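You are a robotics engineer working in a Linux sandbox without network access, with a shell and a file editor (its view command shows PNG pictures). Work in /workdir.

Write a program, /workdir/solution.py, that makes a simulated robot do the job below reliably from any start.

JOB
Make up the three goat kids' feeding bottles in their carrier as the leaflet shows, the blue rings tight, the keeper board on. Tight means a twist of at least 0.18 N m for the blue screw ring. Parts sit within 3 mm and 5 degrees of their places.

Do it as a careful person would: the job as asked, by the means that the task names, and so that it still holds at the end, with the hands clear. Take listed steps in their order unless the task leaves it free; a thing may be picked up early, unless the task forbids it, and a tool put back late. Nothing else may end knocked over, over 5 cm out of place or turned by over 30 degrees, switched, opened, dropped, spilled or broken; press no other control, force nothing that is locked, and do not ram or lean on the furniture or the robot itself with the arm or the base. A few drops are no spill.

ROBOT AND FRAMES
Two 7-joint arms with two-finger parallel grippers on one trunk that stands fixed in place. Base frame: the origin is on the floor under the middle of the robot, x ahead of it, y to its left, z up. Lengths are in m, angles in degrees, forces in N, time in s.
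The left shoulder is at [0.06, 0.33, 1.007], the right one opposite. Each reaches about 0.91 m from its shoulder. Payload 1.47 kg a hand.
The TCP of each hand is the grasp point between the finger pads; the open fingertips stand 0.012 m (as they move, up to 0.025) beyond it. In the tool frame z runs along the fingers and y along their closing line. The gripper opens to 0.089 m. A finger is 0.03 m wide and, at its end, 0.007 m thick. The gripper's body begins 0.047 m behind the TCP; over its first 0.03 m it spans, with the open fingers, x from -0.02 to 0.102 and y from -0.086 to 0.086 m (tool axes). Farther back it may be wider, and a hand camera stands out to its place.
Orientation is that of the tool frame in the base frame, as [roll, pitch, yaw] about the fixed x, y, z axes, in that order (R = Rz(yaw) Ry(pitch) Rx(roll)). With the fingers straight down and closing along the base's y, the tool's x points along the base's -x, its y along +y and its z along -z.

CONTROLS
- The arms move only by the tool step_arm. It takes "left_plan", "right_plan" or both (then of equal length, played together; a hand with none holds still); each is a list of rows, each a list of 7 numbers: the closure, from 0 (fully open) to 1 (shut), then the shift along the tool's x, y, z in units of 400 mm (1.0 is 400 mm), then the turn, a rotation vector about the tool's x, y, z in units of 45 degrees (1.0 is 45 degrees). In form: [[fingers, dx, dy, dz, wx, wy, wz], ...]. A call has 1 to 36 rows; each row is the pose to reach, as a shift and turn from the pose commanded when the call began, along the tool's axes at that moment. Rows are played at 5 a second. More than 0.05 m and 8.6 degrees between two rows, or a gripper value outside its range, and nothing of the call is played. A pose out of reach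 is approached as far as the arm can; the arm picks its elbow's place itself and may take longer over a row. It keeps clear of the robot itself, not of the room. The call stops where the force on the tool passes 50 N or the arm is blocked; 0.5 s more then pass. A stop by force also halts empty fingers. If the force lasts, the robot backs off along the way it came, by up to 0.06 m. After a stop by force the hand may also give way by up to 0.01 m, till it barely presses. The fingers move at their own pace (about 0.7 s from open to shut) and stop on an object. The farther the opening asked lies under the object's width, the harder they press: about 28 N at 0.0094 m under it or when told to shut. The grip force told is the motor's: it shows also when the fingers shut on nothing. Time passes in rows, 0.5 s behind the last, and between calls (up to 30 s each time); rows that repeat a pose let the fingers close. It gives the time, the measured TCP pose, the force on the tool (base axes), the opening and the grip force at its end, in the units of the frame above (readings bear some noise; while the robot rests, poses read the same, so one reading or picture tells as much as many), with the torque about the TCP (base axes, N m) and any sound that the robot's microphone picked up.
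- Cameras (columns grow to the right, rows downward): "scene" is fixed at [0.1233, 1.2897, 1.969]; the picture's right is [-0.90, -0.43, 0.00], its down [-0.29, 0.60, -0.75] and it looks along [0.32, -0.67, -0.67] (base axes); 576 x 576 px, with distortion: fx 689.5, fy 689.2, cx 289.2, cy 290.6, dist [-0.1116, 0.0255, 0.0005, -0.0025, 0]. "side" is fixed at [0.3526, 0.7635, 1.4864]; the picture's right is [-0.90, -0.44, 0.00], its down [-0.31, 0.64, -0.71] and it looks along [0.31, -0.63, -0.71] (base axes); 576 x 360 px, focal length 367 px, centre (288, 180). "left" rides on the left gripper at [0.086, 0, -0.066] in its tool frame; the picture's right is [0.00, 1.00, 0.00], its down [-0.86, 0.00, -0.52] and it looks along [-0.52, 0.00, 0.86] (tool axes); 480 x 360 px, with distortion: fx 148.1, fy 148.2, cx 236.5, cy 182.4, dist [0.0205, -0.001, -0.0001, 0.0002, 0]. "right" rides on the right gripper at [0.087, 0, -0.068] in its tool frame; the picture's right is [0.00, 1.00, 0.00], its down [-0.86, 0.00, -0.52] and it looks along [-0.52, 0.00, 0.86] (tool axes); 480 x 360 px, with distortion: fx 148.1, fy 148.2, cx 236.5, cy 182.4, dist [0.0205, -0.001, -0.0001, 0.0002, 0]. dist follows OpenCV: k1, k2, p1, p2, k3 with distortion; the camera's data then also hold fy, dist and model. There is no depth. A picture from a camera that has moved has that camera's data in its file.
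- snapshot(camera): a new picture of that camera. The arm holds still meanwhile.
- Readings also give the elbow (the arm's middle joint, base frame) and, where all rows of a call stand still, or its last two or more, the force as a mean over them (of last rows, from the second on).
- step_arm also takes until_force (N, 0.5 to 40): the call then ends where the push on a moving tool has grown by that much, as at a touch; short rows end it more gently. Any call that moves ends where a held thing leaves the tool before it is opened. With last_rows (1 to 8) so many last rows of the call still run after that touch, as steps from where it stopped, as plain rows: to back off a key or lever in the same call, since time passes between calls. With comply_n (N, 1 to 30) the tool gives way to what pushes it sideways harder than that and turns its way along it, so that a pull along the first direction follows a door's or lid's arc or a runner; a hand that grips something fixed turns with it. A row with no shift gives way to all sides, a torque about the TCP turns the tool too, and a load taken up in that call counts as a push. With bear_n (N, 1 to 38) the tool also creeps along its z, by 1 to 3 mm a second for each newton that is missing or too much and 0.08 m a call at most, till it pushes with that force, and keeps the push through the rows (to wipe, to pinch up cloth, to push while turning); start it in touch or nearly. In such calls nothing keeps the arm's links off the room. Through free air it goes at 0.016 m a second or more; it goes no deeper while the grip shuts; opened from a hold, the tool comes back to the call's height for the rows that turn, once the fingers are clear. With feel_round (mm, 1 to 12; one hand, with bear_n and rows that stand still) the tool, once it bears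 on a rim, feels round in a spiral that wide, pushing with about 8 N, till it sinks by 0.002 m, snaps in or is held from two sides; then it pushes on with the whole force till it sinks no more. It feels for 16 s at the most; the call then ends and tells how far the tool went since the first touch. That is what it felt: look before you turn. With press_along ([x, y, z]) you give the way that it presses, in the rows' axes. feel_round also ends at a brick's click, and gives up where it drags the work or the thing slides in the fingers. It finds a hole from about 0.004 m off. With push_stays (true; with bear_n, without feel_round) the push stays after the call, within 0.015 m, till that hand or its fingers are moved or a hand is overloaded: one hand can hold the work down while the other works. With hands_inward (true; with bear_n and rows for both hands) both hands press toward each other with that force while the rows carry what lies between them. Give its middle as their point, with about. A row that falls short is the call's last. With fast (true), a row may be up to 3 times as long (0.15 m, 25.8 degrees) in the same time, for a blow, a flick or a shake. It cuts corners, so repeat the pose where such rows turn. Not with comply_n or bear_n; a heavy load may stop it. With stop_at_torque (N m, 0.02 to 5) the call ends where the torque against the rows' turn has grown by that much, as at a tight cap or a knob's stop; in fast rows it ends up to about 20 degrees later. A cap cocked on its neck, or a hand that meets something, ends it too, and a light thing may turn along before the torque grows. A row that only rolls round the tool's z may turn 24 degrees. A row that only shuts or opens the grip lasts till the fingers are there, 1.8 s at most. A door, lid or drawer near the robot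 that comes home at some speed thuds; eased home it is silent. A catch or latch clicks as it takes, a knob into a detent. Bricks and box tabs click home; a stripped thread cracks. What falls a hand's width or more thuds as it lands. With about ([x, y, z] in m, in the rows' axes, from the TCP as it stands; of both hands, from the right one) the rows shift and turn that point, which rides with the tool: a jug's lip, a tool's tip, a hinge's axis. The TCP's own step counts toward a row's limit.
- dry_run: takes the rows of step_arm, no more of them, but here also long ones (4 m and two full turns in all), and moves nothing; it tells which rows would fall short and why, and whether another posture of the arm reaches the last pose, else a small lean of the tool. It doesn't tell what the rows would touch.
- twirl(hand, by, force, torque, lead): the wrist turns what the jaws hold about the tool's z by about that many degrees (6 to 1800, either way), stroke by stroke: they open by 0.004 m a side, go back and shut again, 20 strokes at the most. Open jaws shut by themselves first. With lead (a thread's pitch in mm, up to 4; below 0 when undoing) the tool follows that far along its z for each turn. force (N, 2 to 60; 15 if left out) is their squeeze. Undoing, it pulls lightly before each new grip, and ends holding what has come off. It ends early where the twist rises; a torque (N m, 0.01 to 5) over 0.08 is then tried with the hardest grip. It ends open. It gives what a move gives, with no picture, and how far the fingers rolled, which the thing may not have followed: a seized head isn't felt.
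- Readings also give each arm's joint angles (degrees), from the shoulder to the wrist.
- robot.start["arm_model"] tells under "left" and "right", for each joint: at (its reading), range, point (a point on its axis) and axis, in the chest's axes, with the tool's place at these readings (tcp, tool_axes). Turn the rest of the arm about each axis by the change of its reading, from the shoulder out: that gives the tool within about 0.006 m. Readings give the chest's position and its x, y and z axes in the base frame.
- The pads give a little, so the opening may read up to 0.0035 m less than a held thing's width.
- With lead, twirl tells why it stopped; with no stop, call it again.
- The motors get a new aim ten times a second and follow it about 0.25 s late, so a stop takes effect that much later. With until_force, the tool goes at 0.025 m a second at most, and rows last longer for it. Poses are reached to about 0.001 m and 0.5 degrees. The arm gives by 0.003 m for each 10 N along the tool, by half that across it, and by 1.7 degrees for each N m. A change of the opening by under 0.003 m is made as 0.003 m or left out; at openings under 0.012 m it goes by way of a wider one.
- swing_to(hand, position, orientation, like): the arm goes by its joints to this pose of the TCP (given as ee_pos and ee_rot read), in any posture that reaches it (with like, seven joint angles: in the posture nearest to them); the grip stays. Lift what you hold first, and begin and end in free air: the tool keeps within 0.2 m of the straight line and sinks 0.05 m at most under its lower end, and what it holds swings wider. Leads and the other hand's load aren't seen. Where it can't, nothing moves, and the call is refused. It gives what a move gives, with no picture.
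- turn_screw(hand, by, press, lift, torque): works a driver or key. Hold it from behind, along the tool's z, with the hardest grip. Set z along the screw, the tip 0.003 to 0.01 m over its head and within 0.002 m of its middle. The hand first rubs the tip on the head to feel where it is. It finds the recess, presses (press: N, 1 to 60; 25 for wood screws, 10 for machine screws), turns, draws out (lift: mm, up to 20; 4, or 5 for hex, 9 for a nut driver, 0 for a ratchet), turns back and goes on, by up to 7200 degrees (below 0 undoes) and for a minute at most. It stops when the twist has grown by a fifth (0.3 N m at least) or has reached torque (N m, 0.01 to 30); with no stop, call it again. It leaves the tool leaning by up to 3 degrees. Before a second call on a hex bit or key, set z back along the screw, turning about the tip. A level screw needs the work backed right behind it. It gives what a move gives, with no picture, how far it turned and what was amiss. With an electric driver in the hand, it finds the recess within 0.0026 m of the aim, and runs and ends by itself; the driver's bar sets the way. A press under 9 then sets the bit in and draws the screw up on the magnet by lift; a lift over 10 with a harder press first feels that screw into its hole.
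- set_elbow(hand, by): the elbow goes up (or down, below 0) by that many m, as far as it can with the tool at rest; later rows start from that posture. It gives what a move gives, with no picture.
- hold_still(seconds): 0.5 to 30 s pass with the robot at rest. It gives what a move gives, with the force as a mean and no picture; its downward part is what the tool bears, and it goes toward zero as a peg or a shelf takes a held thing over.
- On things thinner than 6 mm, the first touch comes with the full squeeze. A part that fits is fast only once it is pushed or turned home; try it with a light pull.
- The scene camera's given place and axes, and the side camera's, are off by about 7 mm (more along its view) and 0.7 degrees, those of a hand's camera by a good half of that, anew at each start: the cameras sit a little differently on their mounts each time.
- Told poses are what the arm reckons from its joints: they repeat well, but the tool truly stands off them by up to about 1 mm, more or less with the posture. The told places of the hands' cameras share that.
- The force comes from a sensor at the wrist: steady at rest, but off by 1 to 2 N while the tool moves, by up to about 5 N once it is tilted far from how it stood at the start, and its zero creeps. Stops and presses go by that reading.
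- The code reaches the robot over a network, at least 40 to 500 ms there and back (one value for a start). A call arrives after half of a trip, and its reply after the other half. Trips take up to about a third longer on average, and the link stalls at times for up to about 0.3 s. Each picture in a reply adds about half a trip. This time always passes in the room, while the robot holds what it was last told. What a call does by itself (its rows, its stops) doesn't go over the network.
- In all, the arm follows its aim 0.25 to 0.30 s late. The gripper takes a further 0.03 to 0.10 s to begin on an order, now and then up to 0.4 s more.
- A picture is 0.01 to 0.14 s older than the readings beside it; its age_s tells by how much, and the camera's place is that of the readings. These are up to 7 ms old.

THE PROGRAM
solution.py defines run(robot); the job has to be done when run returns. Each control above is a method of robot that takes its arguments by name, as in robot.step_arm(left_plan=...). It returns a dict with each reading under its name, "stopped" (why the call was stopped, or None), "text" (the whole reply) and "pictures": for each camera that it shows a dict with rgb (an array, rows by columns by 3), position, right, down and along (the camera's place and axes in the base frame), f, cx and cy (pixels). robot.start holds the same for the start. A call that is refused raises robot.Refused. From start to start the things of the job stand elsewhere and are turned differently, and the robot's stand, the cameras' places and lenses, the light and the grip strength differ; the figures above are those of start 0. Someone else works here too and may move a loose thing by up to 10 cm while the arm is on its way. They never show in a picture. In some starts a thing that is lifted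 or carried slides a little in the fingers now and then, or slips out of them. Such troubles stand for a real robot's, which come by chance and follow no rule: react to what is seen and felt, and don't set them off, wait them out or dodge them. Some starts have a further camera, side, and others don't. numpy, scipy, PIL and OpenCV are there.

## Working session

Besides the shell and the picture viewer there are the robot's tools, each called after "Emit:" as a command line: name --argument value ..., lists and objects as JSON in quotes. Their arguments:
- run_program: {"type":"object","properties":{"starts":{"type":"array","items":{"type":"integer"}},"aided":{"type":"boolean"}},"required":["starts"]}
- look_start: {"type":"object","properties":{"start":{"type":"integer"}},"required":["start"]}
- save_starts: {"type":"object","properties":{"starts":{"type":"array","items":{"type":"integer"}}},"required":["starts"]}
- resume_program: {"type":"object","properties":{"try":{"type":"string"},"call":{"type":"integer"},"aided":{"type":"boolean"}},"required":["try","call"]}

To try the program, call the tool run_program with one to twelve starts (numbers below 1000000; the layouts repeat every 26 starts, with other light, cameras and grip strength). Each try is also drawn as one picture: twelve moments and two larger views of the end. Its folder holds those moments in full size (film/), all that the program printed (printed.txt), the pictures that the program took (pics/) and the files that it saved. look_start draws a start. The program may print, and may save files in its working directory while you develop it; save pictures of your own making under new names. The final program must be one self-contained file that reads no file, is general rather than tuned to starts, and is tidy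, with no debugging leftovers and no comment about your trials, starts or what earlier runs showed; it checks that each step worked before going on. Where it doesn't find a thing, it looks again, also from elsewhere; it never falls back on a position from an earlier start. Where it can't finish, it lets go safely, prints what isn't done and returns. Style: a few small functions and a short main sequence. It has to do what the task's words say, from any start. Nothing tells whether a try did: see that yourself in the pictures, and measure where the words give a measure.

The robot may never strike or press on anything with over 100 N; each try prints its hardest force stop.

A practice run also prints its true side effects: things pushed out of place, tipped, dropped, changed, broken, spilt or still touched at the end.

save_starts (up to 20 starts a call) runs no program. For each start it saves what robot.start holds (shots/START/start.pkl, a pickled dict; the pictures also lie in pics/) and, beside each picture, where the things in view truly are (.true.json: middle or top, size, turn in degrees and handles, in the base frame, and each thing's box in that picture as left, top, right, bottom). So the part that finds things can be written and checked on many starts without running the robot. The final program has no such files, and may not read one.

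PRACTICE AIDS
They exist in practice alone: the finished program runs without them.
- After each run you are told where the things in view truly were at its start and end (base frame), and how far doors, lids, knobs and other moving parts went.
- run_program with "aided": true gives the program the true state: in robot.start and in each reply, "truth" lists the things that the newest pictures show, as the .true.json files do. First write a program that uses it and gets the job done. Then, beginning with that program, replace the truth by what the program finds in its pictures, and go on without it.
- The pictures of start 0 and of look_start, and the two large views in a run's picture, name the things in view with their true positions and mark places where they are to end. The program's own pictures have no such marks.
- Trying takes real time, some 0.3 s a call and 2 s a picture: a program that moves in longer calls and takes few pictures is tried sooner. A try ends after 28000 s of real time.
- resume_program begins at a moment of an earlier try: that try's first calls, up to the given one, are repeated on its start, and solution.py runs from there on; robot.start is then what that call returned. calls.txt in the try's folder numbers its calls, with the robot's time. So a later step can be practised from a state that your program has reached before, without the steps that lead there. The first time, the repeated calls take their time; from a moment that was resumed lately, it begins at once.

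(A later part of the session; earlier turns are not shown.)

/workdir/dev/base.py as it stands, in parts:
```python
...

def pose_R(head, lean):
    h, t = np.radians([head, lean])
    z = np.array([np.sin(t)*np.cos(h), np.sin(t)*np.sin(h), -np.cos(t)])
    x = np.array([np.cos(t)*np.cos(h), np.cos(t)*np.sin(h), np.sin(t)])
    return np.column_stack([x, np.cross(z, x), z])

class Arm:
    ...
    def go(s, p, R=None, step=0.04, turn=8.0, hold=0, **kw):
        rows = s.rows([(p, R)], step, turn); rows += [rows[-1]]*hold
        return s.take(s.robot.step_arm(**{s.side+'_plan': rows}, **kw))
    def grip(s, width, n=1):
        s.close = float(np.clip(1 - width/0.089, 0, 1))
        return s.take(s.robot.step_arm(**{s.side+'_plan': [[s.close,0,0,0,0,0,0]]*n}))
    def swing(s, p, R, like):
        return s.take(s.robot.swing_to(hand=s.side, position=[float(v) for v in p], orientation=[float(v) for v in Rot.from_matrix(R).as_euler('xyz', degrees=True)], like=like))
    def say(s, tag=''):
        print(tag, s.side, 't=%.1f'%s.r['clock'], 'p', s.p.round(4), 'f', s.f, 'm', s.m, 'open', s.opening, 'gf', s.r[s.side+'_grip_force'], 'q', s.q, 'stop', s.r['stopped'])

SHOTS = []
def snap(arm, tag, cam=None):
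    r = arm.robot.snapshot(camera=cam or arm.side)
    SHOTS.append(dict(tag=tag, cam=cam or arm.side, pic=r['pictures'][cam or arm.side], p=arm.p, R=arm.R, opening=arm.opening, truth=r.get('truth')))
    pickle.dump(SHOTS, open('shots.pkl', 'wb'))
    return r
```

Emit:
run_program --starts '[0]' --aided true

```text
start 0: the program ran to its end; ended at 53 s after 47 calls; force stops 0; side effects: none; picture: runs/004_start0/film.png
truly, at the start (base frame, m): wooden bottle carrier middle [0.729, 0.137, 0.807], turned -87.0 degrees; square feeding bottle middle [0.555, 0.38, 0.799], turned -103.0 degrees; yellow flow valve middle [0.568, -0.014, 0.751], turned -116.0 degrees; red rubber teat middle [0.714, -0.063, 0.764], turned -65.0 degrees; square feeding bottle middle [0.565, 0.515, 0.799], turned -71.0 degrees; yellow flow valve middle [0.605, -0.1, 0.751], turned -87.0 degrees; red rubber teat middle [0.728, -0.139, 0.764], turned -98.0 degrees; square feeding bottle middle [0.718, 0.391, 0.799], turned -105.0 degrees; yellow flow valve middle [0.619, -0.166, 0.751], turned -71.0 degrees; red rubber teat middle [0.695, -0.215, 0.764], turned -81.0 degrees; dark keeper board middle [0.592, 0.185, 0.746], turned -101.0 degrees; blue screw ring middle [0.844, -0.05, 0.751], turned 24.0 degrees; blue screw ring middle [0.776, -0.054, 0.751], turned -4.0 degrees; blue screw ring middle [0.795, -0.155, 0.751], turned -22.0 degrees
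truly, at the end (base frame, m): wooden bottle carrier middle [0.729, 0.137, 0.807], turned -87.0 degrees; square feeding bottle middle [0.555, 0.38, 0.799], turned -103.0 degrees; yellow flow valve middle [0.568, -0.014, 0.751], turned -116.0 degrees; red rubber teat middle [0.714, -0.063, 0.764], turned -65.0 degrees; square feeding bottle middle [0.565, 0.515, 0.799], turned -71.0 degrees; yellow flow valve middle [0.605, -0.1, 0.751], turned -87.0 degrees; red rubber teat middle [0.728, -0.139, 0.764], turned -98.0 degrees; square feeding bottle middle [0.718, 0.391, 0.799], turned -105.0 degrees; yellow flow valve middle [0.619, -0.166, 0.751], turned -71.0 degrees; red rubber teat middle [0.695, -0.215, 0.764], turned -81.0 degrees; dark keeper board middle [0.592, 0.185, 0.746], turned -101.0 degrees; blue screw ring middle [0.844, -0.05, 0.751], turned 24.0 degrees; blue screw ring middle [0.776, -0.054, 0.751], turned -4.0 degrees; blue screw ring middle [0.795, -0.155, 0.751], turned -22.0 degrees; bottle leaflet middle [0.928, 0.216, 0.873], turned -94.0 degrees
gf 0.0 q [52.9, 31.1, -37.1, 107.8, 19.5, 19.2, 7.4] stop None
  err [0.     0.0019 0.0001] [-0.1   0.1   0.17]
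car3 left t=17.4 p [0.6607 0.1994 0.9203] f [ 0.  -0.6 -0.3] m [0.04 0.   0.03] open 0.0889 gf 0.0 q [18.2, 16.4, -8.7, 113.6, 36.9, 28.3, -59.0] stop None
  err [ 0.0007 -0.0006  0.0003] [ 0.2 -0.  -0. ]
board left t=19.2 p [0.5548 0.1852 0.8501] f [ 0.5  0.  -0.7] m [0.   0.02 0.02] open 0.0889 gf 0.0 q [51.5, 10.2, -31.5, 142.6, 15.8, -1.0, -4.2] stop None
  err [-0.0002  0.0002  0.0001] [-0.35  0.1   0.09]
leaf left t=21.4 p [0.7397 0.2002 0.9497] f [-0.3 -0.3 -0.9] m [ 0.   -0.13  0.05] open 0.0889 gf 0.0 q [37.6, 35.7, -23.6, 117.3, 19.9, -37.9, 3.2] stop None
  err [-0.0003  0.0002 -0.0003] [ 0.33 -0.2   0.17]
back left t=24.1 p [0.5502 0.3505 0.9986] f [-0.2  0.3 -0.5] m [-0.03 -0.06 -0.02] open 0.0889 gf 0.1 q [117.4, 27.2, -123.4, 136.5, 45.2, 35.0, -35.4] stop None
  err [ 0.0002  0.0005 -0.0014] [-0.2  0.3  0. ]
small right t=26.5 p [ 0.6596 -0.1295  0.8987] f [-0.1 -0.2  0.3] m [ 0.02 -0.01  0.  ] open 0.0889 gf 0.1 q [45.9, 22.5, -27.6, 114.2, 30.3, 17.9, -23.9] stop None
  err [-0.0004  0.0005 -0.0013] [ 0.1 -0.4  0. ]
teat right t=28.3 p [ 0.6707 -0.2012  0.82  ] f [-0.3  0.   0.5] m [-0.01 -0.01  0.01] open 0.0889 gf 0.0 q [35.5, 30.7, -20.1, 116.0, 44.1, 6.6, -31.8] stop None
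  err [ 0.0007 -0.0012  0.    ] [-0.1   0.3   0.17]
valve right t=29.9 p [ 0.5896 -0.1596  0.8105] f [ 0.2 -0.2  1. ] m [0.02 0.09 0.02] open 0.0889 gf 0.0 q [46.6, 23.6, -21.3, 130.6, 44.9, -1.7, -26.0] stop None
  err [-0.0004  0.0004  0.0005] [-0.2 -0.   0. ]
ring right t=32.0 p [ 0.7703 -0.1595  0.8298] f [0.2 0.1 0.2] m [-0.01  0.04  0.01] open 0.0889 gf 0.0 q [34.2, 46.1, -22.1, 91.6, 41.0, 12.6, -24.4] stop None
  err [ 0.0003  0.0005 -0.0002] [ 0.16 -0.1  -0.08]
back right t=35.0 p [ 0.5495 -0.2     0.9497] f [-0.3 -0.2  0.3] m [ 0.01 -0.02  0.02] open 0.0889 gf 0.0 q [142.8, 12.9, -124.4, 143.6, 25.0, 10.0, -12.6] stop None
  err [-0.0005  0.     -0.0003] [-0.23  0.   -0.25]
 right t=36.4 p [ 0.5497 -0.1999  0.9499] f [-0.4 -0.2  0.4] m [ 0.02 -0.03  0.02] open 0.0405 gf 0.0 q [142.7, 13.0, -124.4, 143.5, 24.9, 10.0, -12.5] stop None
 right t=37.8 p [ 0.5497 -0.1999  0.9499] f [-0.4 -0.1  0.4] m [ 0.   -0.02  0.01] open 0.0 gf 21.1 q [142.7, 13.0, -124.4, 143.5, 24.9, 10.0, -12.5] stop None
 left t=46.0 p [0.5503 0.1596 0.9688] f [ 1.8 -2.2  0.3] m [-0.03 -0.05 -0.25] open 0.0889 gf 0.1 q [139.9, -37.0, -145.7, 114.5, 74.9, 88.4, -142.8] stop None
```

```bash
cd /workdir; ls runs/* ; cat runs/00[4-9]*/printed.txt
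```

```text
runs/003_start0:
calls.txt
film
film.png
pics
printed.txt
solution.py

runs/004_start0:
calls.txt
film
film.png
pics
printed.txt
shots.pkl
solution.py
 right t=9.1 p [ 0.5201 -0.3004  1.0002] f [-0.3 -0.2  0.6] m [ 0.03 -0.01  0.02] open 0.0889 gf 0.2 q [44.2, -24.0, -37.7, 138.7, -27.6, 38.0, 24.3] stop None
taken
bot left t=11.4 p [0.5995 0.421  0.9507] f [-0.2 -0.2 -0.4] m [ 0.02 -0.06  0.01] open 0.0889 gf 0.1 q [50.7, 0.1, -60.3, 132.2, -0.2, 17.9, 0.5] stop None
  err [-0.0005  0.001   0.0007] [-0.05 -0.1   0.09]
car left t=14.0 p [0.6808 0.1351 0.9492] f [-0.4 -0.4 -0.5] m [ 0.03 -0.09  0.02] open 0.0889 gf 0.1 q [59.6, 25.5, -44.4, 106.7, 14.1, 26.8, 11.7] stop None
  err [ 0.0008 -0.0019 -0.0008] [ 0.25 -0.1  -0.26]
car2 left t=15.4 p [0.69   0.1389 0.8901] f [-0.5 -0.1 -0.5] m [ 0.02 -0.09  0.01] open 0.0889 gf 0.0 q [52.9, 31.1, -37.1, 107.8, 19.5, 19.2, 7.4] stop None
  err [0.     0.0019 0.0001] [-0.1   0.1   0.17]
car3 left t=17.4 p [0.6607 0.1994 0.9203] f [ 0.  -0.6 -0.3] m [0.04 0.   0.03] open 0.0889 gf 0.0 q [18.2, 16.4, -8.7, 113.6, 36.9, 28.3, -59.0] stop None
  err [ 0.0007 -0.0006  0.0003] [ 0.2 -0.  -0. ]
board left t=19.2 p [0.5548 0.1852 0.8501] f [ 0.5  0.  -0.7] m [0.   0.02 0.02] open 0.0889 gf 0.0 q [51.5, 10.2, -31.5, 142.6, 15.8, -1.0, -4.2] stop None
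  err [-0.0002  0.0002  0.0001] [-0.35  0.1   0.09]
leaf left t=21.4 p [0.7397 0.2002 0.9497] f [-0.3 -0.3 -0.9] m [ 0.   -0.13  0.05] open 0.0889 gf 0.0 q [37.6, 35.7, -23.6, 117.3, 19.9, -37.9, 3.2] stop None
  err [-0.0003  0.0002 -0.0003] [ 0.33 -0.2   0.17]
back left t=24.1 p [0.5502 0.3505 0.9986] f [-0.2  0.3 -0.5] m [-0.03 -0.06 -0.02] open 0.0889 gf 0.1 q [117.4, 27.2, -123.4, 136.5, 45.2, 35.0, -35.4] stop None
  err [ 0.0002  0.0005 -0.0014] [-0.2  0.3  0. ]
small right t=26.5 p [ 0.6596 -0.1295  0.8987] f [-0.1 -0.2  0.3] m [ 0.02 -0.01  0.  ] open 0.0889 gf 0.1 q [45.9, 22.5, -27.6, 114.2, 30.3, 17.9, -23.9] stop None
  err [-0.0004  0.0005 -0.0013] [ 0.1 -0.4  0. ]
teat right t=28.3 p [ 0.6707 -0.2012  0.82  ] f [-0.3  0.   0.5] m [-0.01 -0.01  0.01] open 0.0889 gf 0.0 q [35.5, 30.7, -20.1, 116.0, 44.1, 6.6, -31.8] stop None
  err [ 0.0007 -0.0012  0.    ] [-0.1   0.3   0.17]
valve right t=29.9 p [ 0.5896 -0.1596  0.8105] f [ 0.2 -0.2  1. ] m [0.02 0.09 0.02] open 0.0889 gf 0.0 q [46.6, 23.6, -21.3, 130.6, 44.9, -1.7, -26.0] stop None
  err [-0.0004  0.0004  0.0005] [-0.2 -0.   0. ]
ring right t=32.0 p [ 0.7703 -0.1595  0.8298] f [0.2 0.1 0.2] m [-0.01  0.04  0.01] open 0.0889 gf 0.0 q [34.2, 46.1, -22.1, 91.6, 41.0, 12.6, -24.4] stop None
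  err [ 0.0003  0.0005 -0.0002] [ 0.16 -0.1  -0.08]
back right t=35.0 p [ 0.5495 -0.2     0.9497] f [-0.3 -0.2  0.3] m [ 0.01 -0.02  0.02] open 0.0889 gf 0.0 q [142.8, 12.9, -124.4, 143.6, 25.0, 10.0, -12.6] stop None
  err [-0.0005  0.     -0.0003] [-0.23  0.   -0.25]
 right t=36.4 p [ 0.5497 -0.1999  0.9499] f [-0.4 -0.2  0.4] m [ 0.02 -0.03  0.02] open 0.0405 gf 0.0 q [142.7, 13.0, -124.4, 143.5, 24.9, 10.0, -12.5] stop None
 right t=37.8 p [ 0.5497 -0.1999  0.9499] f [-0.4 -0.1  0.4] m [ 0.   -0.02  0.01] open 0.0 gf 21.1 q [142.7, 13.0, -124.4, 143.5, 24.9, 10.0, -12.5] stop None
 left t=46.0 p [0.5503 0.1596 0.9688] f [ 1.8 -2.2  0.3] m [-0.03 -0.05 -0.25] open 0.0889 gf 0.1 q [139.9, -37.0, -145.7, 114.5, 74.9, 88.4, -142.8] stop None
```

```bash
cd /workdir; cat > dev/mont.py <<'E'
import sys,pickle,cv2,numpy as np
def mont(ims,cols,out,tags=None):
    h=max(i.shape[0] for i in ims); w=max(i.shape[1] for i in ims)
    rows=(len(ims)+cols-1)//cols
    M=np.zeros((rows*h,cols*w,3),np.uint8)
    for k,i in enumerate(ims):
        i=np.ascontiguousarray(i).copy()
        if tags: cv2.putText(i,str(tags[k]),(4,14),0,0.5,(255,255,0),1)
        M[k//cols*h:k//cols*h+i.shape[0],k%cols*w:k%cols*w+i.shape[1]]=i
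    cv2.imwrite(out,M[...,::-1])
if __name__=='__main__':
    S=pickle.load(open(sys.argv[1]+'/shots.pkl','rb'))
    sc=float(sys.argv[2]); cols=int(sys.argv[3])
    sel=[s for s in S if len(sys.argv)<5 or s['tag'] in sys.argv[4:]]
    mont([cv2.resize(s['pic']['rgb'],None,fx=sc,fy=sc,interpolation=cv2.INTER_CUBIC) for s in sel],cols,'/workdir/tmp/a.png',[s['tag'] for s in sel])
E
python3 dev/mont.py runs/004_start0 1 4
```

```text
(no output)
```

View /workdir/tmp/a.png

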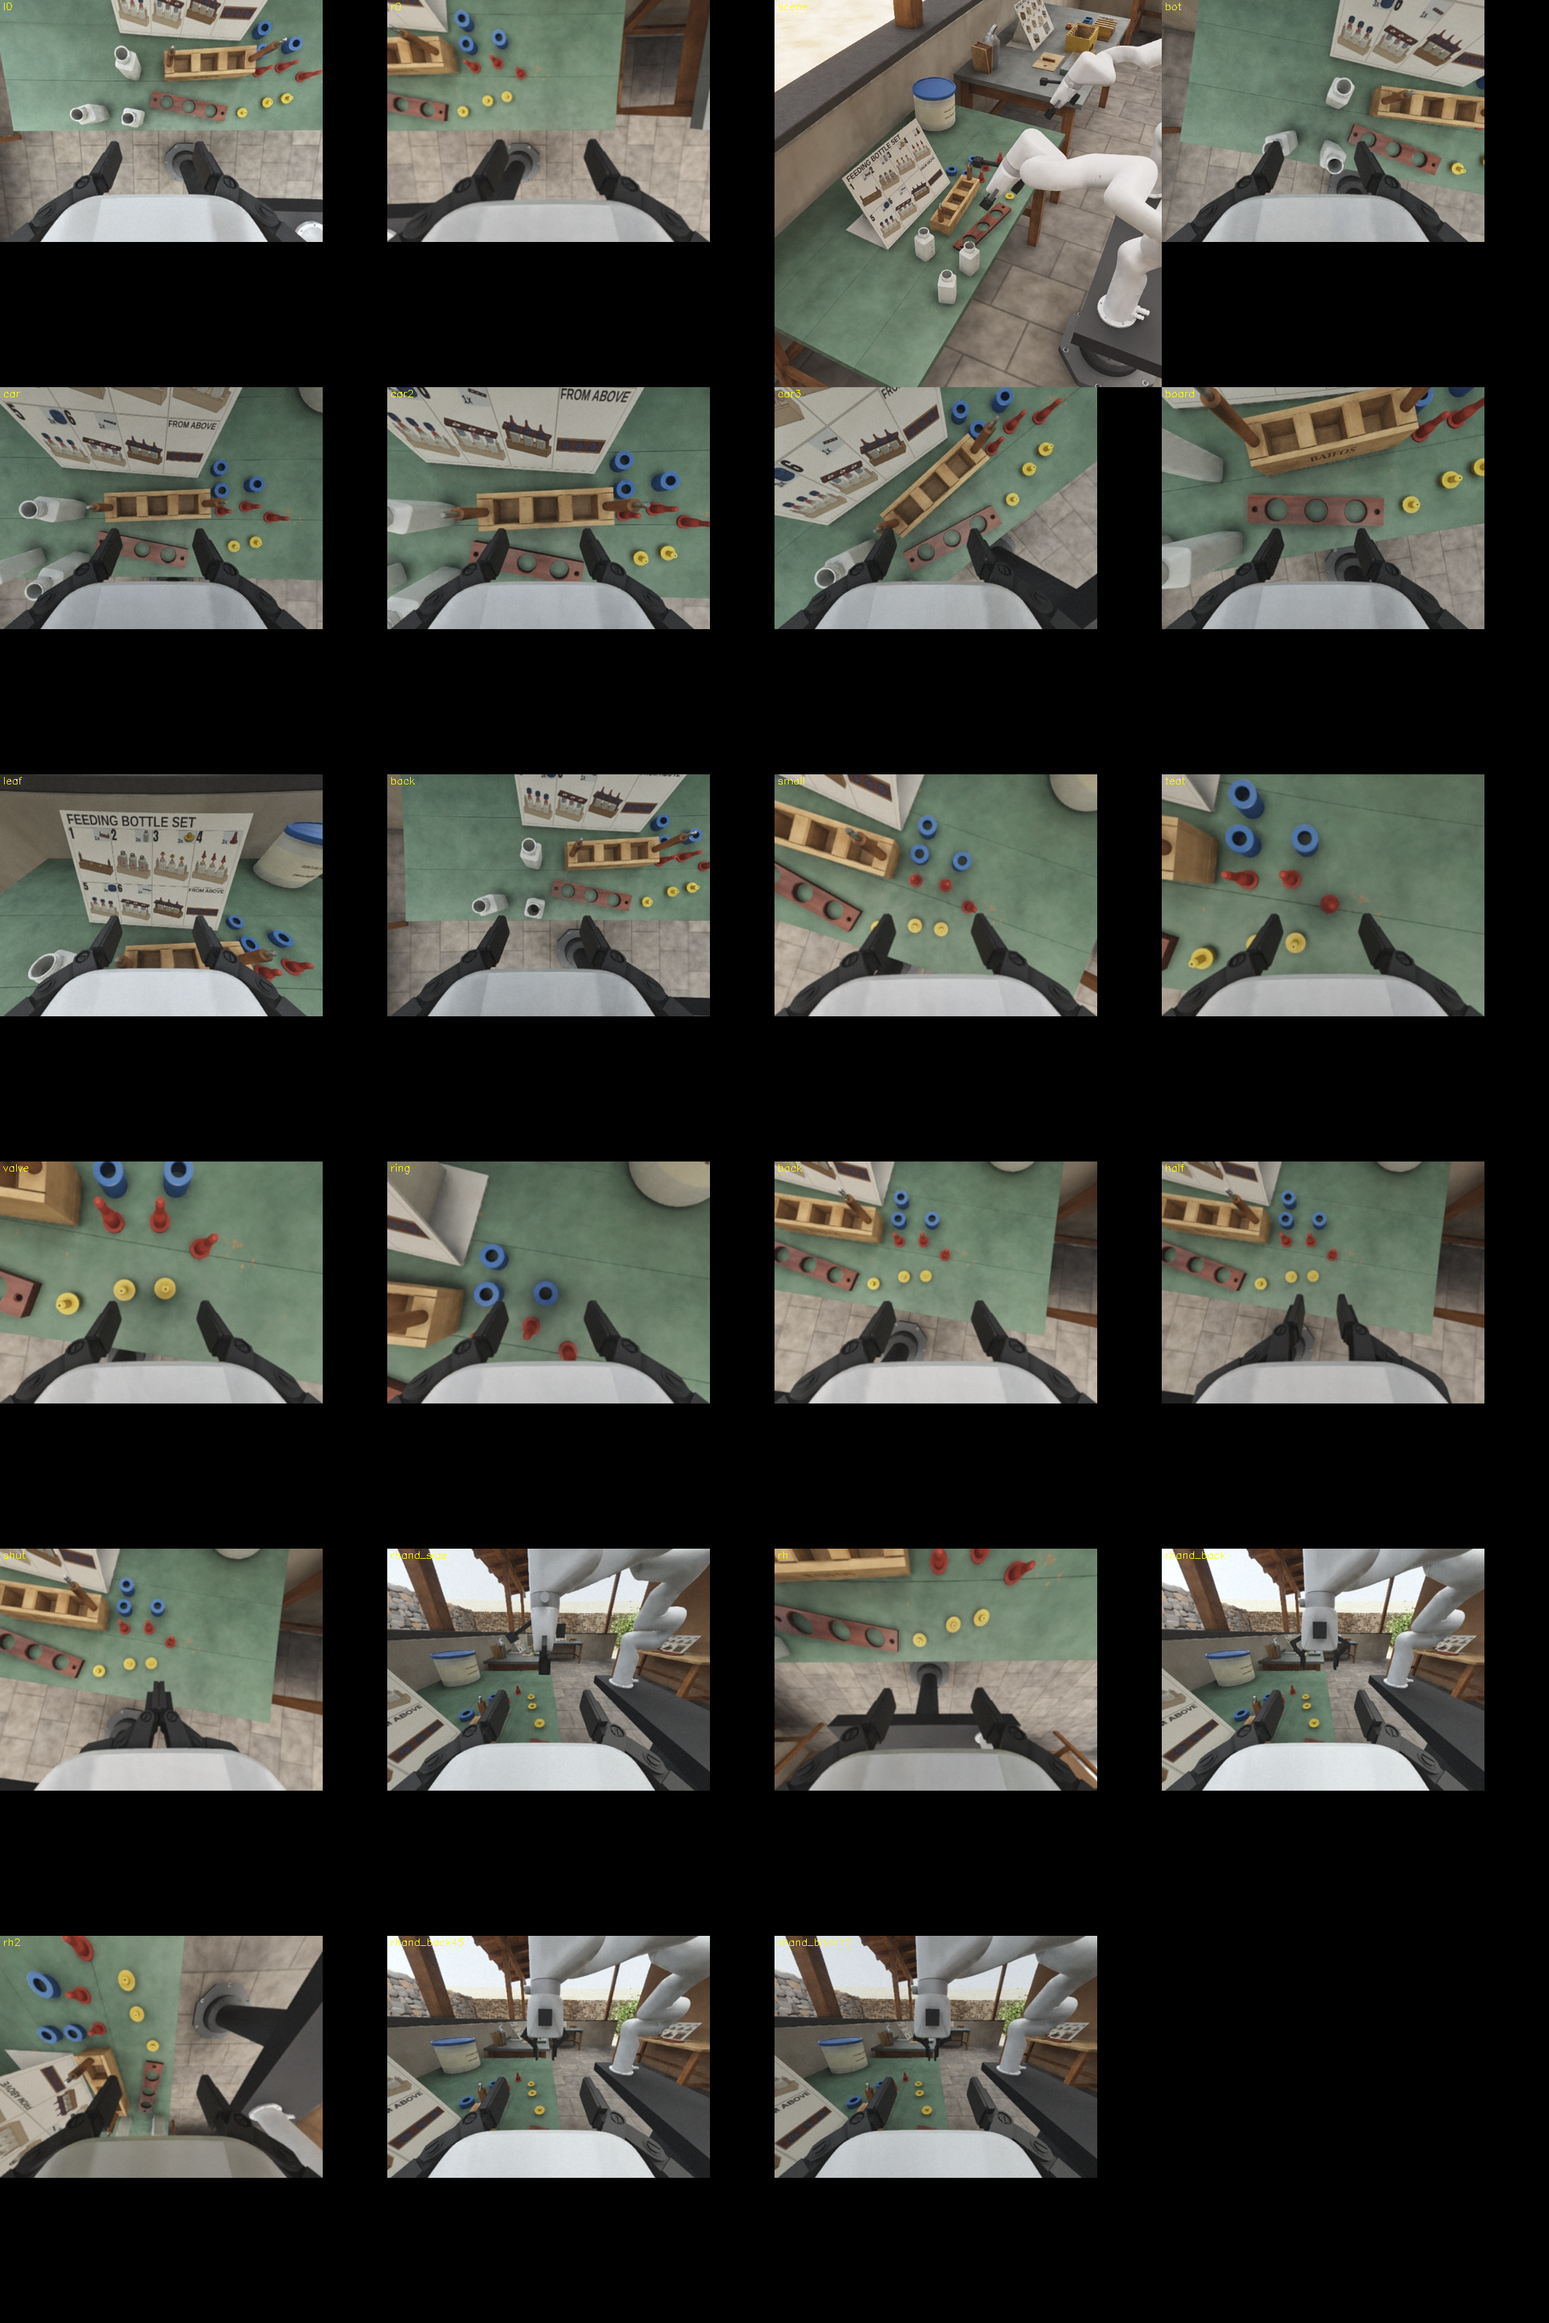

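```bash
cd /workdir; python3 - <<'E'
import pickle,cv2,sys; sys.path.insert(0,'dev')
from mont import mont
S={s['tag']:s for s in pickle.load(open('runs/004_start0/shots.pkl','rb'))}
def c(t,x0,y0,w,h,k): return cv2.resize(S[t]['pic']['rgb'][y0:y0+h,x0:x0+w],None,fx=k,fy=k,interpolation=cv2.INTER_CUBIC)
mont([c(t,170,70,130,130,3) for t in ['rhand_side','rhand_back','rhand_back45','rhand_back12']],4,'tmp/a.png')
mont([c('car2',60,130,350,170,4),c('board',60,0,350,220,4)],1,'tmp/b.png')
for t in ['rhand_side','rhand_back']: print(S[t]['pic']['position'],S[t]['pic']['along'],S[t]['pic']['right'])
E
```

```text
[0.5509 0.2397 1.0422] [-0.0069 -0.9319 -0.3626] [-1.      0.0053  0.0053]
[0.5507 0.2399 1.0423] [-0.0061 -0.9316 -0.3633] [-1.      0.0045  0.0054]
```

View /workdir/tmp/a.png

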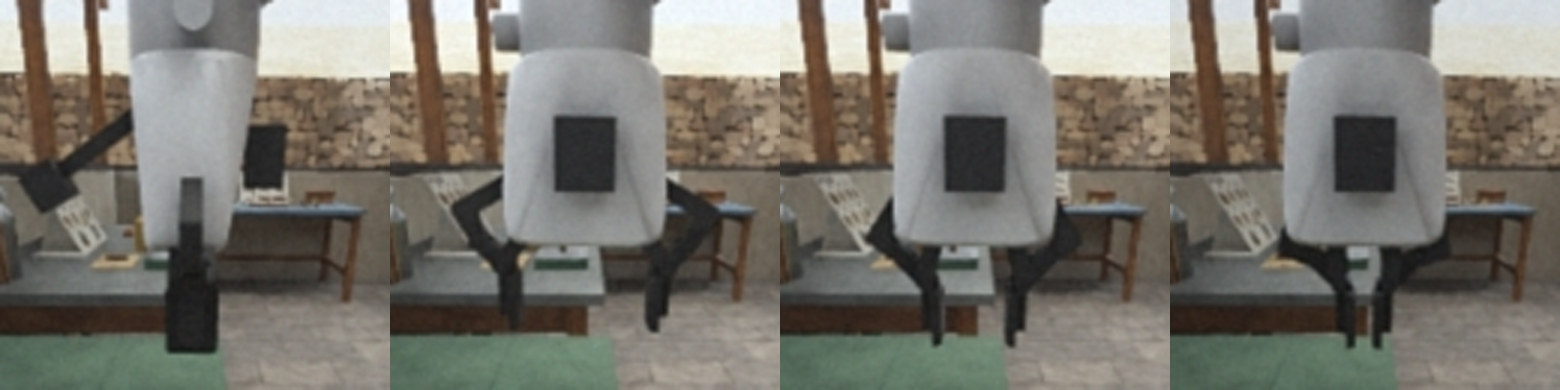

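View /workdir/tmp/b.png

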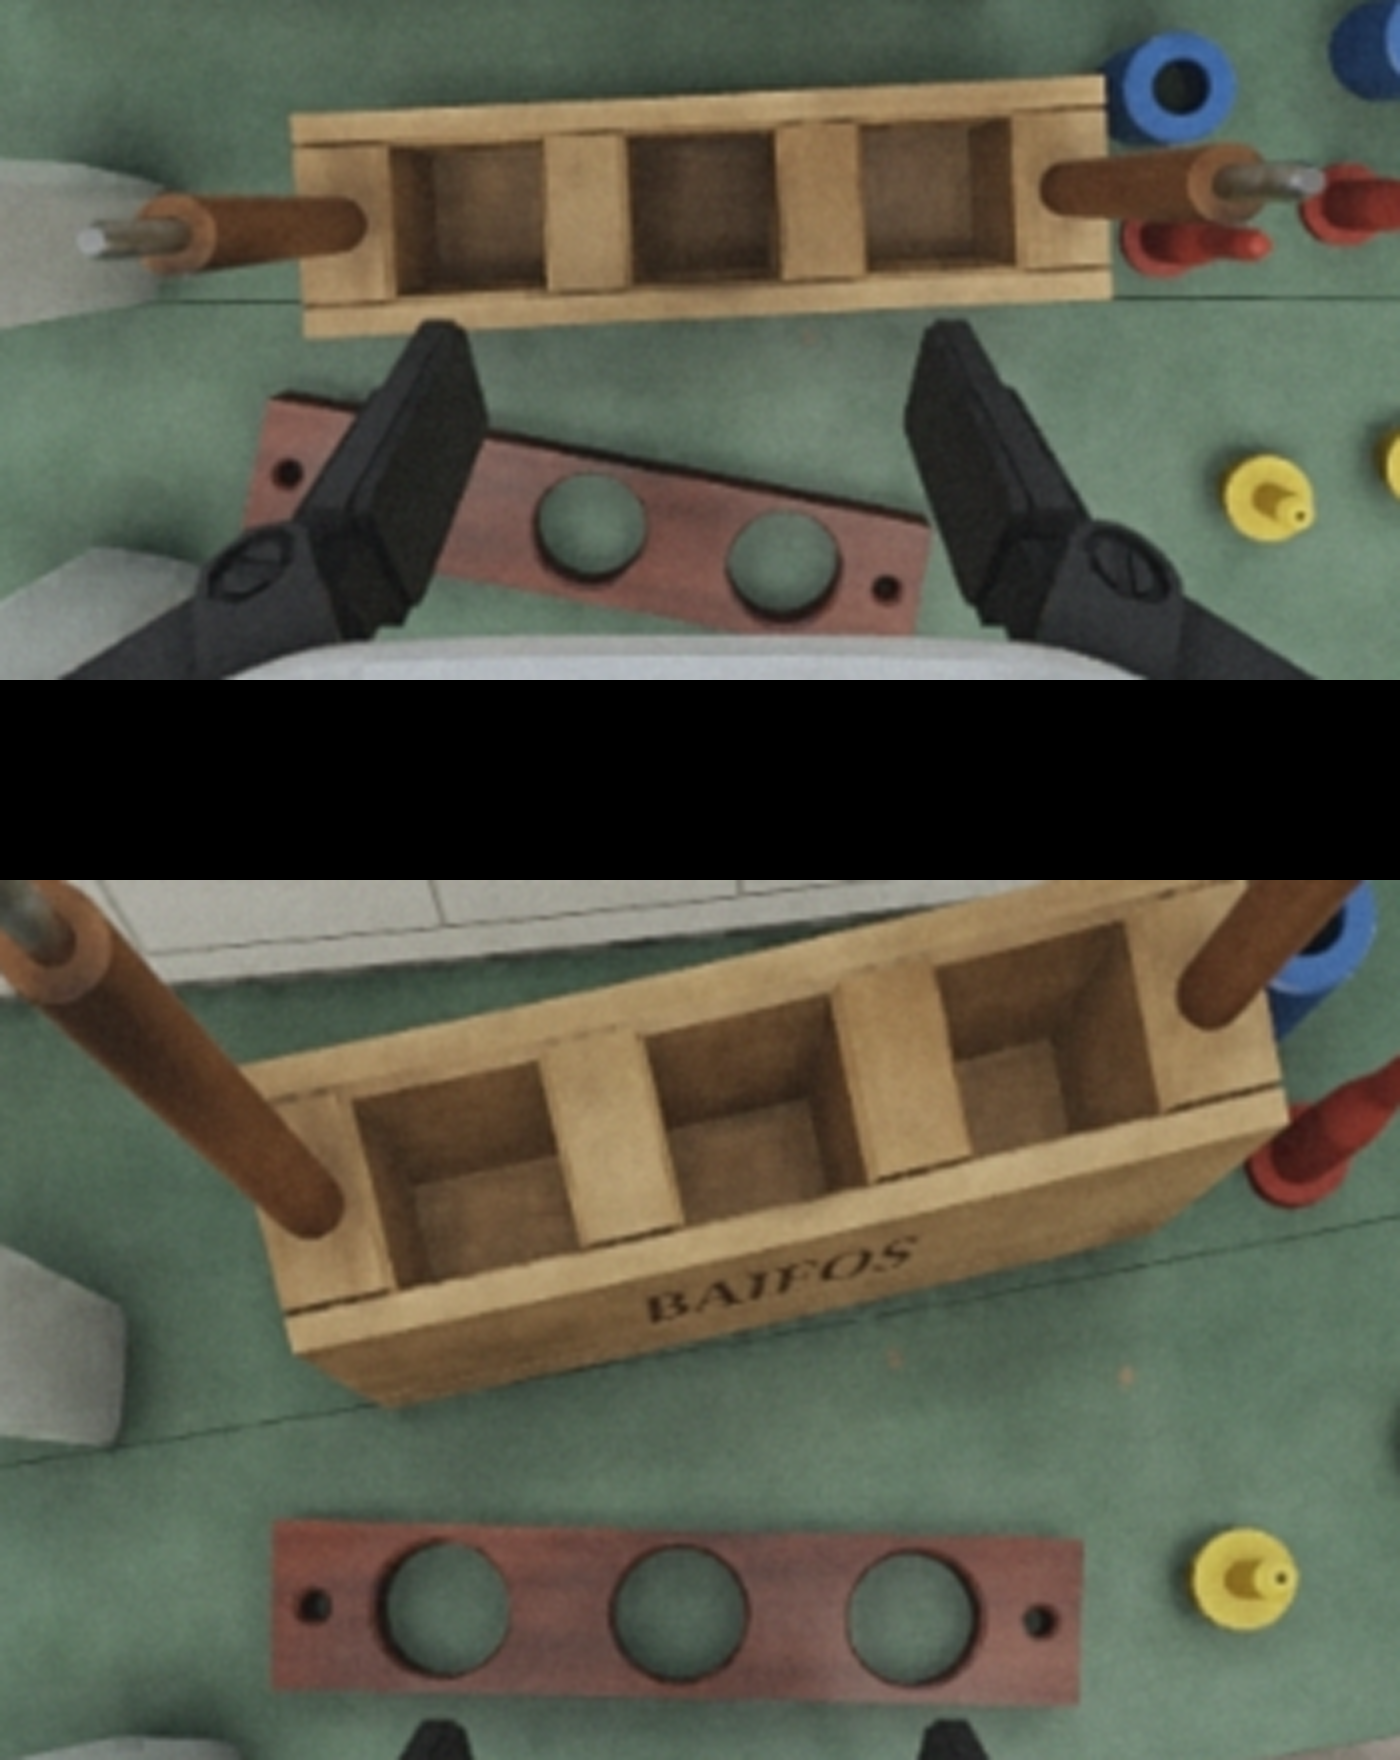

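```bash
cd /workdir; cat >> dev/base.py <<'E'

def tip(w):
    s = 0.64 - (0.089 - w)/0.11
    return 0.012 + 0.055*np.sqrt(1 - s*s) - 0.0422
def things(r, word):
    return [t for t in r['truth'] if word in t['name']]
def tcp_for(xy, zlow, w, head, lean):
    t = np.radians(lean)
    R = pose_R(head, lean)
    p = np.array([xy[0], xy[1], zlow + 0.015*np.sin(t)]) - R[:, 2]*tip(w)
    return p, R
E
cat > dev/e2.py <<'E'
def run(robot):
    cam = robot.start['pictures']['scene']
    right = cam['position'][1] < 0
    A = Arm(robot, 'right' if right else 'left'); sg = -1 if right else 1
    like = [0, 10, 0, 90, 0, 60, 0]
    A.swing([0.52, 0.3*sg, 1.02], pose_R(0, 10), like)
    sh = np.array([0.06, 0.33*sg])
    jobs = [('valve', 0.754, 0.012, 0), ('teat', 0.775, 0.012, 0), ('ring', 0.752, 0.044, 15)] if right else [('feeding bottle', 0.848, 0.036, 0)]
    for word, z, w, lean in jobs:
        t = min(things(robot.start, word), key=lambda t: np.linalg.norm(t['centre'][:2]-sh))
        head = 0 if right else t['yaw'] + 90
        p, R = tcp_for(t['centre'], z, w, head, lean)
        A.close = 1 - (w+0.015)/0.089
        A.go(p + [0, 0, 0.08], R, hold=1); A.go(p, R, step=0.02, hold=1); A.say(word); snap(A, word+'_pre')
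        A.grip(0); A.say('gripped'); A.go(p + [0, 0, 0.2], R); A.say('lifted'); snap(A, word+'_held')
        G = Rot.from_euler('z', head, degrees=True).as_matrix()
        c = np.array([t['centre'][0], t['centre'][1], t['centre'][2]])
        c_tool = R.T @ (c - p); RG = G.T @ R
        C = np.column_stack([cam['along'], -cam['right'], -cam['down']])
        for k, tilt in enumerate([0, 45, 80]):
            Rs = C @ Rot.from_euler('y', tilt, degrees=True).as_matrix() @ RG
            ps = cam['position'] + cam['along']*(0.16 if right else 0.22) - Rs @ c_tool
            try:
                if k == 0: A.swing(ps, Rs, like)
                A.go(ps, Rs, hold=2); A.say('show'); snap(A, word+'_show%d' % k, 'scene'); SHOTS[-1]['c_tool'] = c_tool; SHOTS[-1]['RG'] = RG
            except robot.Refused as e: print(e)
        A.swing([0.52, 0.3*sg, 1.02], pose_R(0, 10), like)
        A.go(p + [0, 0, 0.05], R, hold=1); A.go(p - [0, 0, 0.002], R, until_force=3); A.say('down'); A.grip(w+0.015); A.go(p + [0, 0, 0.15], R); snap(A, word+'_after')
E
cat dev/base.py dev/e2.py > solution.py
```

```text
(no output)
```

Emit:
run_program --starts '[3,9]' --aided true

```text
start 3: the program ran to its end; ended at 74 s after 52 calls; force stops 0; side effects: none; picture: runs/005_start3/film.png
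truly, at the start (base frame, m): wooden bottle carrier middle [0.729, 0.147, 0.807], turned -85.0 degrees; square feeding bottle middle [0.617, 0.328, 0.799], turned -79.0 degrees; yellow flow valve middle [0.556, -0.063, 0.751], turned -68.0 degrees; red rubber teat middle [0.649, -0.064, 0.764], turned -100.0 degrees; square feeding bottle middle [0.697, 0.531, 0.799], turned -89.0 degrees; yellow flow valve middle [0.567, -0.132, 0.751], turned -82.0 degrees; red rubber teat middle [0.745, -0.164, 0.764], turned -108.0 degrees; square feeding bottle middle [0.708, 0.397, 0.799], turned -98.0 degrees; yellow flow valve middle [0.621, -0.193, 0.751], turned -117.0 degrees; red rubber teat middle [0.683, -0.224, 0.764], turned -77.0 degrees; dark keeper board middle [0.586, 0.122, 0.746], turned -89.0 degrees; blue screw ring middle [0.745, -0.079, 0.751], turned 28.0 degrees; blue screw ring middle [0.832, -0.025, 0.751], turned 34.0 degrees; blue screw ring middle [0.88, -0.106, 0.751], turned 23.0 degrees
truly, at the end (base frame, m): wooden bottle carrier middle [0.729, 0.147, 0.807], turned -85.0 degrees; square feeding bottle middle [0.617, 0.328, 0.799], turned -79.0 degrees; yellow flow valve middle [0.556, -0.063, 0.751], turned -68.0 degrees; red rubber teat middle [0.649, -0.064, 0.764], turned -100.0 degrees; square feeding bottle middle [0.697, 0.531, 0.799], turned -89.0 degrees; yellow flow valve middle [0.568, -0.132, 0.751], turned -82.0 degrees; red rubber teat middle [0.745, -0.164, 0.764], turned -108.0 degrees; square feeding bottle middle [0.708, 0.397, 0.799], turned -98.0 degrees; yellow flow valve middle [0.621, -0.193, 0.751], turned -117.0 degrees; red rubber teat middle [0.684, -0.223, 0.764], turned -76.0 degrees; dark keeper board middle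 [0.586, 0.122, 0.746], turned -89.0 degrees; blue screw ring middle [0.746, -0.079, 0.751], turned 28.0 degrees; blue screw ring middle [0.832, -0.025, 0.751], turned 34.0 degrees; blue screw ring middle [0.88, -0.106, 0.751], turned 23.0 degrees; bottle leaflet middle [0.92, 0.254, 0.873], turned -83.0 degrees
, 7.1, 110.9, -5.3, 40.0, 25.0] stop stopped in row 2 (right hand): the force on the tool changed by as much as was asked; the commanded pose now lies on the row's line, as far along as the tool got
teat right t=31.5 p [ 0.6825 -0.224   0.7994] f [ 0.  -0.2  0. ] m [0.02 0.   0.01] open 0.0269 gf 0.0 q [6.6, 42.1, 4.0, 84.8, -3.6, 53.3, 11.6] stop None
gripped right t=33.0 p [ 0.6824 -0.224   0.7994] f [0.1 0.1 0. ] m [-0.03  0.02  0.  ] open 0.0088 gf 28.0 q [6.6, 42.1, 4.0, 84.8, -3.6, 53.3, 11.7] stop None
lifted right t=35.1 p [ 0.6834 -0.2238  1.0001] f [ 0.1 -0.2  0.1] m [0.02 0.   0.  ] open 0.0088 gf 28.2 q [6.8, 34.1, 4.5, 64.4, -2.3, 81.9, 10.7] stop None
it found no way there; nothing moved
show right t=37.0 p [ 0.6465 -0.2525  1.0562] f [-0.1  0.1  0.5] m [-0.02 -0.03 -0.03] open 0.0088 gf 28.1 q [10.1, 52.6, 0.6, 21.3, -6.8, 119.0, 0.5] stop None
show right t=38.2 p [ 0.6454 -0.2526  1.0564] f [0.2 0.1 0.2] m [-0.02  0.01 -0.03] open 0.0088 gf 27.7 q [10.3, 53.4, 0.5, 19.9, -7.1, 119.8, 0.4] stop None
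down right t=47.0 p [ 0.6839 -0.2238  0.799 ] f [-0.3  0.   0.4] m [-0.01  0.    0.01] open 0.0088 gf 28.4 q [7.2, 42.3, 3.1, 84.4, -2.2, 53.4, 10.8] stop stopped in row 2 (right hand): the force on the tool changed by as much as was asked; the commanded pose now lies on the row's line, as far along as the tool got
ring right t=53.9 p [ 0.7388 -0.0795  0.7785] f [ 0.  -0.2 -0.3] m [ 0.04 -0.01  0.05] open 0.0588 gf 0.0 q [21.1, 53.8, 0.6, 72.2, -9.4, 40.3, 27.6] stop None
gripped right t=56.0 p [ 0.7387 -0.0795  0.7785] f [-0.4 -0.1 -0.4] m [ 0.03 -0.07  0.05] open 0.0435 gf 27.4 q [21.1, 53.8, 0.6, 72.2, -9.4, 40.3, 27.6] stop None
lifted right t=57.8 p [ 0.7397 -0.0792  0.979 ] f [ 0.  -0.1  0.1] m [0.02 0.   0.04] open 0.0435 gf 27.3 q [20.9, 43.8, 1.8, 56.2, -7.2, 66.3, 23.9] stop None
it found no way there; nothing moved
show right t=59.7 p [ 0.6866 -0.1381  1.0467] f [0.5 0.4 0. ] m [-0.06  0.07 -0.01] open 0.0435 gf 27.1 q [19.2, 51.2, 1.7, 27.6, -8.1, 101.9, 9.7] stop None
show right t=60.9 p [ 0.6843 -0.1403  1.0478] f [0.3 0.3 0. ] m [-0.05  0.05 -0.01] open 0.0435 gf 28.4 q [19.2, 49.6, 1.7, 30.2, -8.4, 101.2, 9.3] stop None
down right t=70.2 p [ 0.7396 -0.0791  0.7783] f [ 0.3 -0.1  0.3] m [0.01 0.03 0.05] open 0.0435 gf 27.7 q [19.3, 54.1, 3.2, 71.7, -12.2, 40.7, 29.0] stop stopped in row 2 (right hand): the force on the tool changed by as much as was asked; the commanded pose now lies on the row's line, as far along as the tool got

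start 9: the program ran to its end; ended at 28 s after 18 calls; force stops 0; side effects: none; picture: runs/005_start9/film.png
truly, at the start (base frame, m): wooden bottle carrier middle [0.73, 0.18, 0.807], turned -82.0 degrees; square feeding bottle middle [0.588, 0.381, 0.799], turned -75.0 degrees; yellow flow valve middle [0.605, -0.044, 0.751], turned -83.0 degrees; red rubber teat middle [0.706, -0.076, 0.764], turned -113.0 degrees; square feeding bottle middle [0.583, 0.481, 0.799], turned -98.0 degrees; yellow flow valve middle [0.543, -0.15, 0.751], turned -89.0 degrees; red rubber teat middle [0.719, -0.148, 0.764], turned -94.0 degrees; square feeding bottle middle [0.693, 0.405, 0.799], turned -59.0 degrees; yellow flow valve middle [0.67, -0.237, 0.751], turned -75.0 degrees; red rubber teat middle [0.646, -0.116, 0.764], turned -96.0 degrees; dark keeper board middle [0.614, 0.187, 0.746], turned -91.0 degrees; blue screw ring middle [0.768, -0.037, 0.751], turned -3.0 degrees; blue screw ring middle [0.793, -0.123, 0.751], turned 27.0 degrees; blue screw ring middle [0.795, -0.212, 0.751], turned 28.0 degrees
truly, at the end (base frame, m): wooden bottle carrier middle [0.73, 0.18, 0.807], turned -82.0 degrees; square feeding bottle middle [0.587, 0.381, 0.799], turned -76.0 degrees; yellow flow valve middle [0.605, -0.044, 0.751], turned -83.0 degrees; red rubber teat middle [0.706, -0.076, 0.764], turned -113.0 degrees; square feeding bottle middle [0.583, 0.481, 0.799], turned -98.0 degrees; yellow flow valve middle [0.543, -0.15, 0.751], turned -89.0 degrees; red rubber teat middle [0.719, -0.148, 0.764], turned -94.0 degrees; square feeding bottle middle [0.693, 0.405, 0.799], turned -59.0 degrees; yellow flow valve middle [0.67, -0.237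, 0.751], turned -75.0 degrees; red rubber teat middle [0.646, -0.116, 0.764], turned -96.0 degrees; dark keeper board middle [0.614, 0.187, 0.746], turned -91.0 degrees; blue screw ring middle [0.768, -0.037, 0.751], turned -3.0 degrees; blue screw ring middle [0.793, -0.123, 0.751], turned 27.0 degrees; blue screw ring middle [0.795, -0.212, 0.751], turned 28.0 degrees
feeding bottle left t=8.0 p [0.5885 0.3806 0.8718] f [ 0.2 -0.1  0. ] m [0.02 0.02 0.  ] open 0.0508 gf 0.2 q [-2.0, 17.4, -3.7, 111.1, 1.4, 51.3, 8.4] stop None
gripped left t=9.8 p [0.5886 0.3808 0.8722] f [ 0.2 -0.1  0. ] m [0.   0.01 0.  ] open 0.0352 gf 27.7 q [-2.0, 17.4, -3.7, 111.1, 1.4, 51.3, 8.3] stop None
lifted left t=11.6 p [0.5881 0.3808 1.0712] f [ 0.1 -0.3 -0.9] m [0.05 0.02 0.  ] open 0.0352 gf 28.2 q [-1.8, 10.8, -4.0, 86.5, 0.4, 83.0, 9.6] stop None
it found no way there; nothing moved
show left t=14.5 p [0.5579 0.4571 1.1463] f [ 0.2 -0.3 -0.4] m [0.02 0.   0.  ] open 0.0352 gf 27.9 q [2.4, 45.6, -13.5, 23.6, -21.9, 132.7, -32.1] stop None
show left t=16.0 p [0.5563 0.4586 1.1459] f [ 0.2 -0.3 -0.3] m [ 0.02  0.   -0.01] open 0.0352 gf 28.2 q [2.7, 47.2, -14.7, 21.5, -22.4, 133.9, -34.0] stop None
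down left t=24.8 p [0.5884 0.3808 0.8723] f [ 0.1 -0.1  0.4] m [-0.02  0.04  0.  ] open 0.0352 gf 28.0 q [-1.5, 17.7, -4.3, 110.5, 1.8, 52.1, 8.2] stop stopped in row 2 (left hand): the force on the tool changed by as much as was asked; the commanded pose now lies on the row's line, as far along as the tool got
```

```bash
cd /workdir; python3 - <<'E'
s=open('dev/e2.py').read()
s=s.replace("C = np.column_stack([cam['along'], -cam['right'], -cam['down']])","C = np.column_stack([cam['along'], cam['right'], cam['down']])")
s=s.replace("if k == 0: A.swing(ps, Rs, like)","A.swing(ps, Rs, None)")
open('dev/e2.py','w').write(s)
s=open('dev/base.py').read()
s=s.replace("def pose_R","LOG = open('log.txt', 'w')\nimport builtins\ndef print(*a): builtins.print(*a, file=LOG, flush=True)\n\ndef pose_R",1)
s=s.replace(", like=like))",", **({'like': like} if like else {})))")
open('dev/base.py','w').write(s)
E
cat dev/base.py dev/e2.py > solution.py
```

```text
(no output)
```

Emit:
run_program --starts '[3,9]' --aided true

```text
start 3: the program ran to its end; ended at 83 s after 52 calls; force stops 0; side effects: none; picture: runs/006_start3/film.png
truly, at the start (base frame, m): wooden bottle carrier middle [0.729, 0.147, 0.807], turned -85.0 degrees; square feeding bottle middle [0.617, 0.328, 0.799], turned -79.0 degrees; yellow flow valve middle [0.556, -0.063, 0.751], turned -68.0 degrees; red rubber teat middle [0.649, -0.064, 0.764], turned -100.0 degrees; square feeding bottle middle [0.697, 0.531, 0.799], turned -89.0 degrees; yellow flow valve middle [0.567, -0.132, 0.751], turned -82.0 degrees; red rubber teat middle [0.745, -0.164, 0.764], turned -108.0 degrees; square feeding bottle middle [0.708, 0.397, 0.799], turned -98.0 degrees; yellow flow valve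 middle [0.621, -0.193, 0.751], turned -117.0 degrees; red rubber teat middle [0.683, -0.224, 0.764], turned -77.0 degrees; dark keeper board middle [0.586, 0.122, 0.746], turned -89.0 degrees; blue screw ring middle [0.745, -0.079, 0.751], turned 28.0 degrees; blue screw ring middle [0.832, -0.025, 0.751], turned 34.0 degrees; blue screw ring middle [0.88, -0.106, 0.751], turned 23.0 degrees
truly, at the end (base frame, m): wooden bottle carrier middle [0.729, 0.147, 0.807], turned -85.0 degrees; square feeding bottle middle [0.617, 0.328, 0.799], turned -79.0 degrees; yellow flow valve middle [0.556, -0.063, 0.751], turned -68.0 degrees; red rubber teat middle [0.649, -0.064, 0.764], turned -100.0 degrees; square feeding bottle middle [0.697, 0.531, 0.799], turned -89.0 degrees; yellow flow valve middle [0.554, -0.147, 0.751], turned -85.0 degrees; red rubber teat middle [0.745, -0.164, 0.764], turned -108.0 degrees; square feeding bottle middle [0.708, 0.397, 0.799], turned -98.0 degrees; yellow flow valve middle [0.621, -0.193, 0.751], turned -117.0 degrees; red rubber teat middle [0.684, -0.223, 0.764], turned -76.0 degrees; dark keeper board middle [0.586, 0.122, 0.746], turned -89.0 degrees; blue screw ring middle [0.745, -0.079, 0.751], turned 28.0 degrees; blue screw ring middle [0.832, -0.025, 0.751], turned 34.0 degrees; blue screw ring middle [0.88, -0.106, 0.751], turned 23.0 degrees; bottle leaflet middle [0.92, 0.254, 0.873], turned -83.0 degrees

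start 9: the program ran to its end; ended at 23 s after 16 calls; force stops 0; side effects: none; picture: runs/006_start9/film.png
truly, at the start (base frame, m): wooden bottle carrier middle [0.73, 0.18, 0.807], turned -82.0 degrees; square feeding bottle middle [0.588, 0.381, 0.799], turned -75.0 degrees; yellow flow valve middle [0.605, -0.044, 0.751], turned -83.0 degrees; red rubber teat middle [0.706, -0.076, 0.764], turned -113.0 degrees; square feeding bottle middle [0.583, 0.481, 0.799], turned -98.0 degrees; yellow flow valve middle [0.543, -0.15, 0.751], turned -89.0 degrees; red rubber teat middle [0.719, -0.148, 0.764], turned -94.0 degrees; square feeding bottle middle [0.693, 0.405, 0.799], turned -59.0 degrees; yellow flow valve middle [0.67, -0.237, 0.751], turned -75.0 degrees; red rubber teat middle [0.646, -0.116, 0.764], turned -96.0 degrees; dark keeper board middle [0.614, 0.187, 0.746], turned -91.0 degrees; blue screw ring middle [0.768, -0.037, 0.751], turned -3.0 degrees; blue screw ring middle [0.793, -0.123, 0.751], turned 27.0 degrees; blue screw ring middle [0.795, -0.212, 0.751], turned 28.0 degrees
truly, at the end (base frame, m): wooden bottle carrier middle [0.73, 0.18, 0.807], turned -82.0 degrees; square feeding bottle middle [0.588, 0.382, 0.799], turned -76.0 degrees; yellow flow valve middle [0.605, -0.044, 0.751], turned -83.0 degrees; red rubber teat middle [0.706, -0.076, 0.764], turned -113.0 degrees; square feeding bottle middle [0.583, 0.481, 0.799], turned -98.0 degrees; yellow flow valve middle [0.543, -0.15, 0.751], turned -89.0 degrees; red rubber teat middle [0.719, -0.148, 0.764], turned -94.0 degrees; square feeding bottle middle [0.693, 0.405, 0.799], turned -59.0 degrees; yellow flow valve middle [0.67, -0.237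, 0.751], turned -75.0 degrees; red rubber teat middle [0.646, -0.116, 0.764], turned -96.0 degrees; dark keeper board middle [0.614, 0.187, 0.746], turned -91.0 degrees; blue screw ring middle [0.768, -0.037, 0.751], turned -3.0 degrees; blue screw ring middle [0.793, -0.123, 0.751], turned 27.0 degrees; blue screw ring middle [0.795, -0.212, 0.751], turned 28.0 degrees
```

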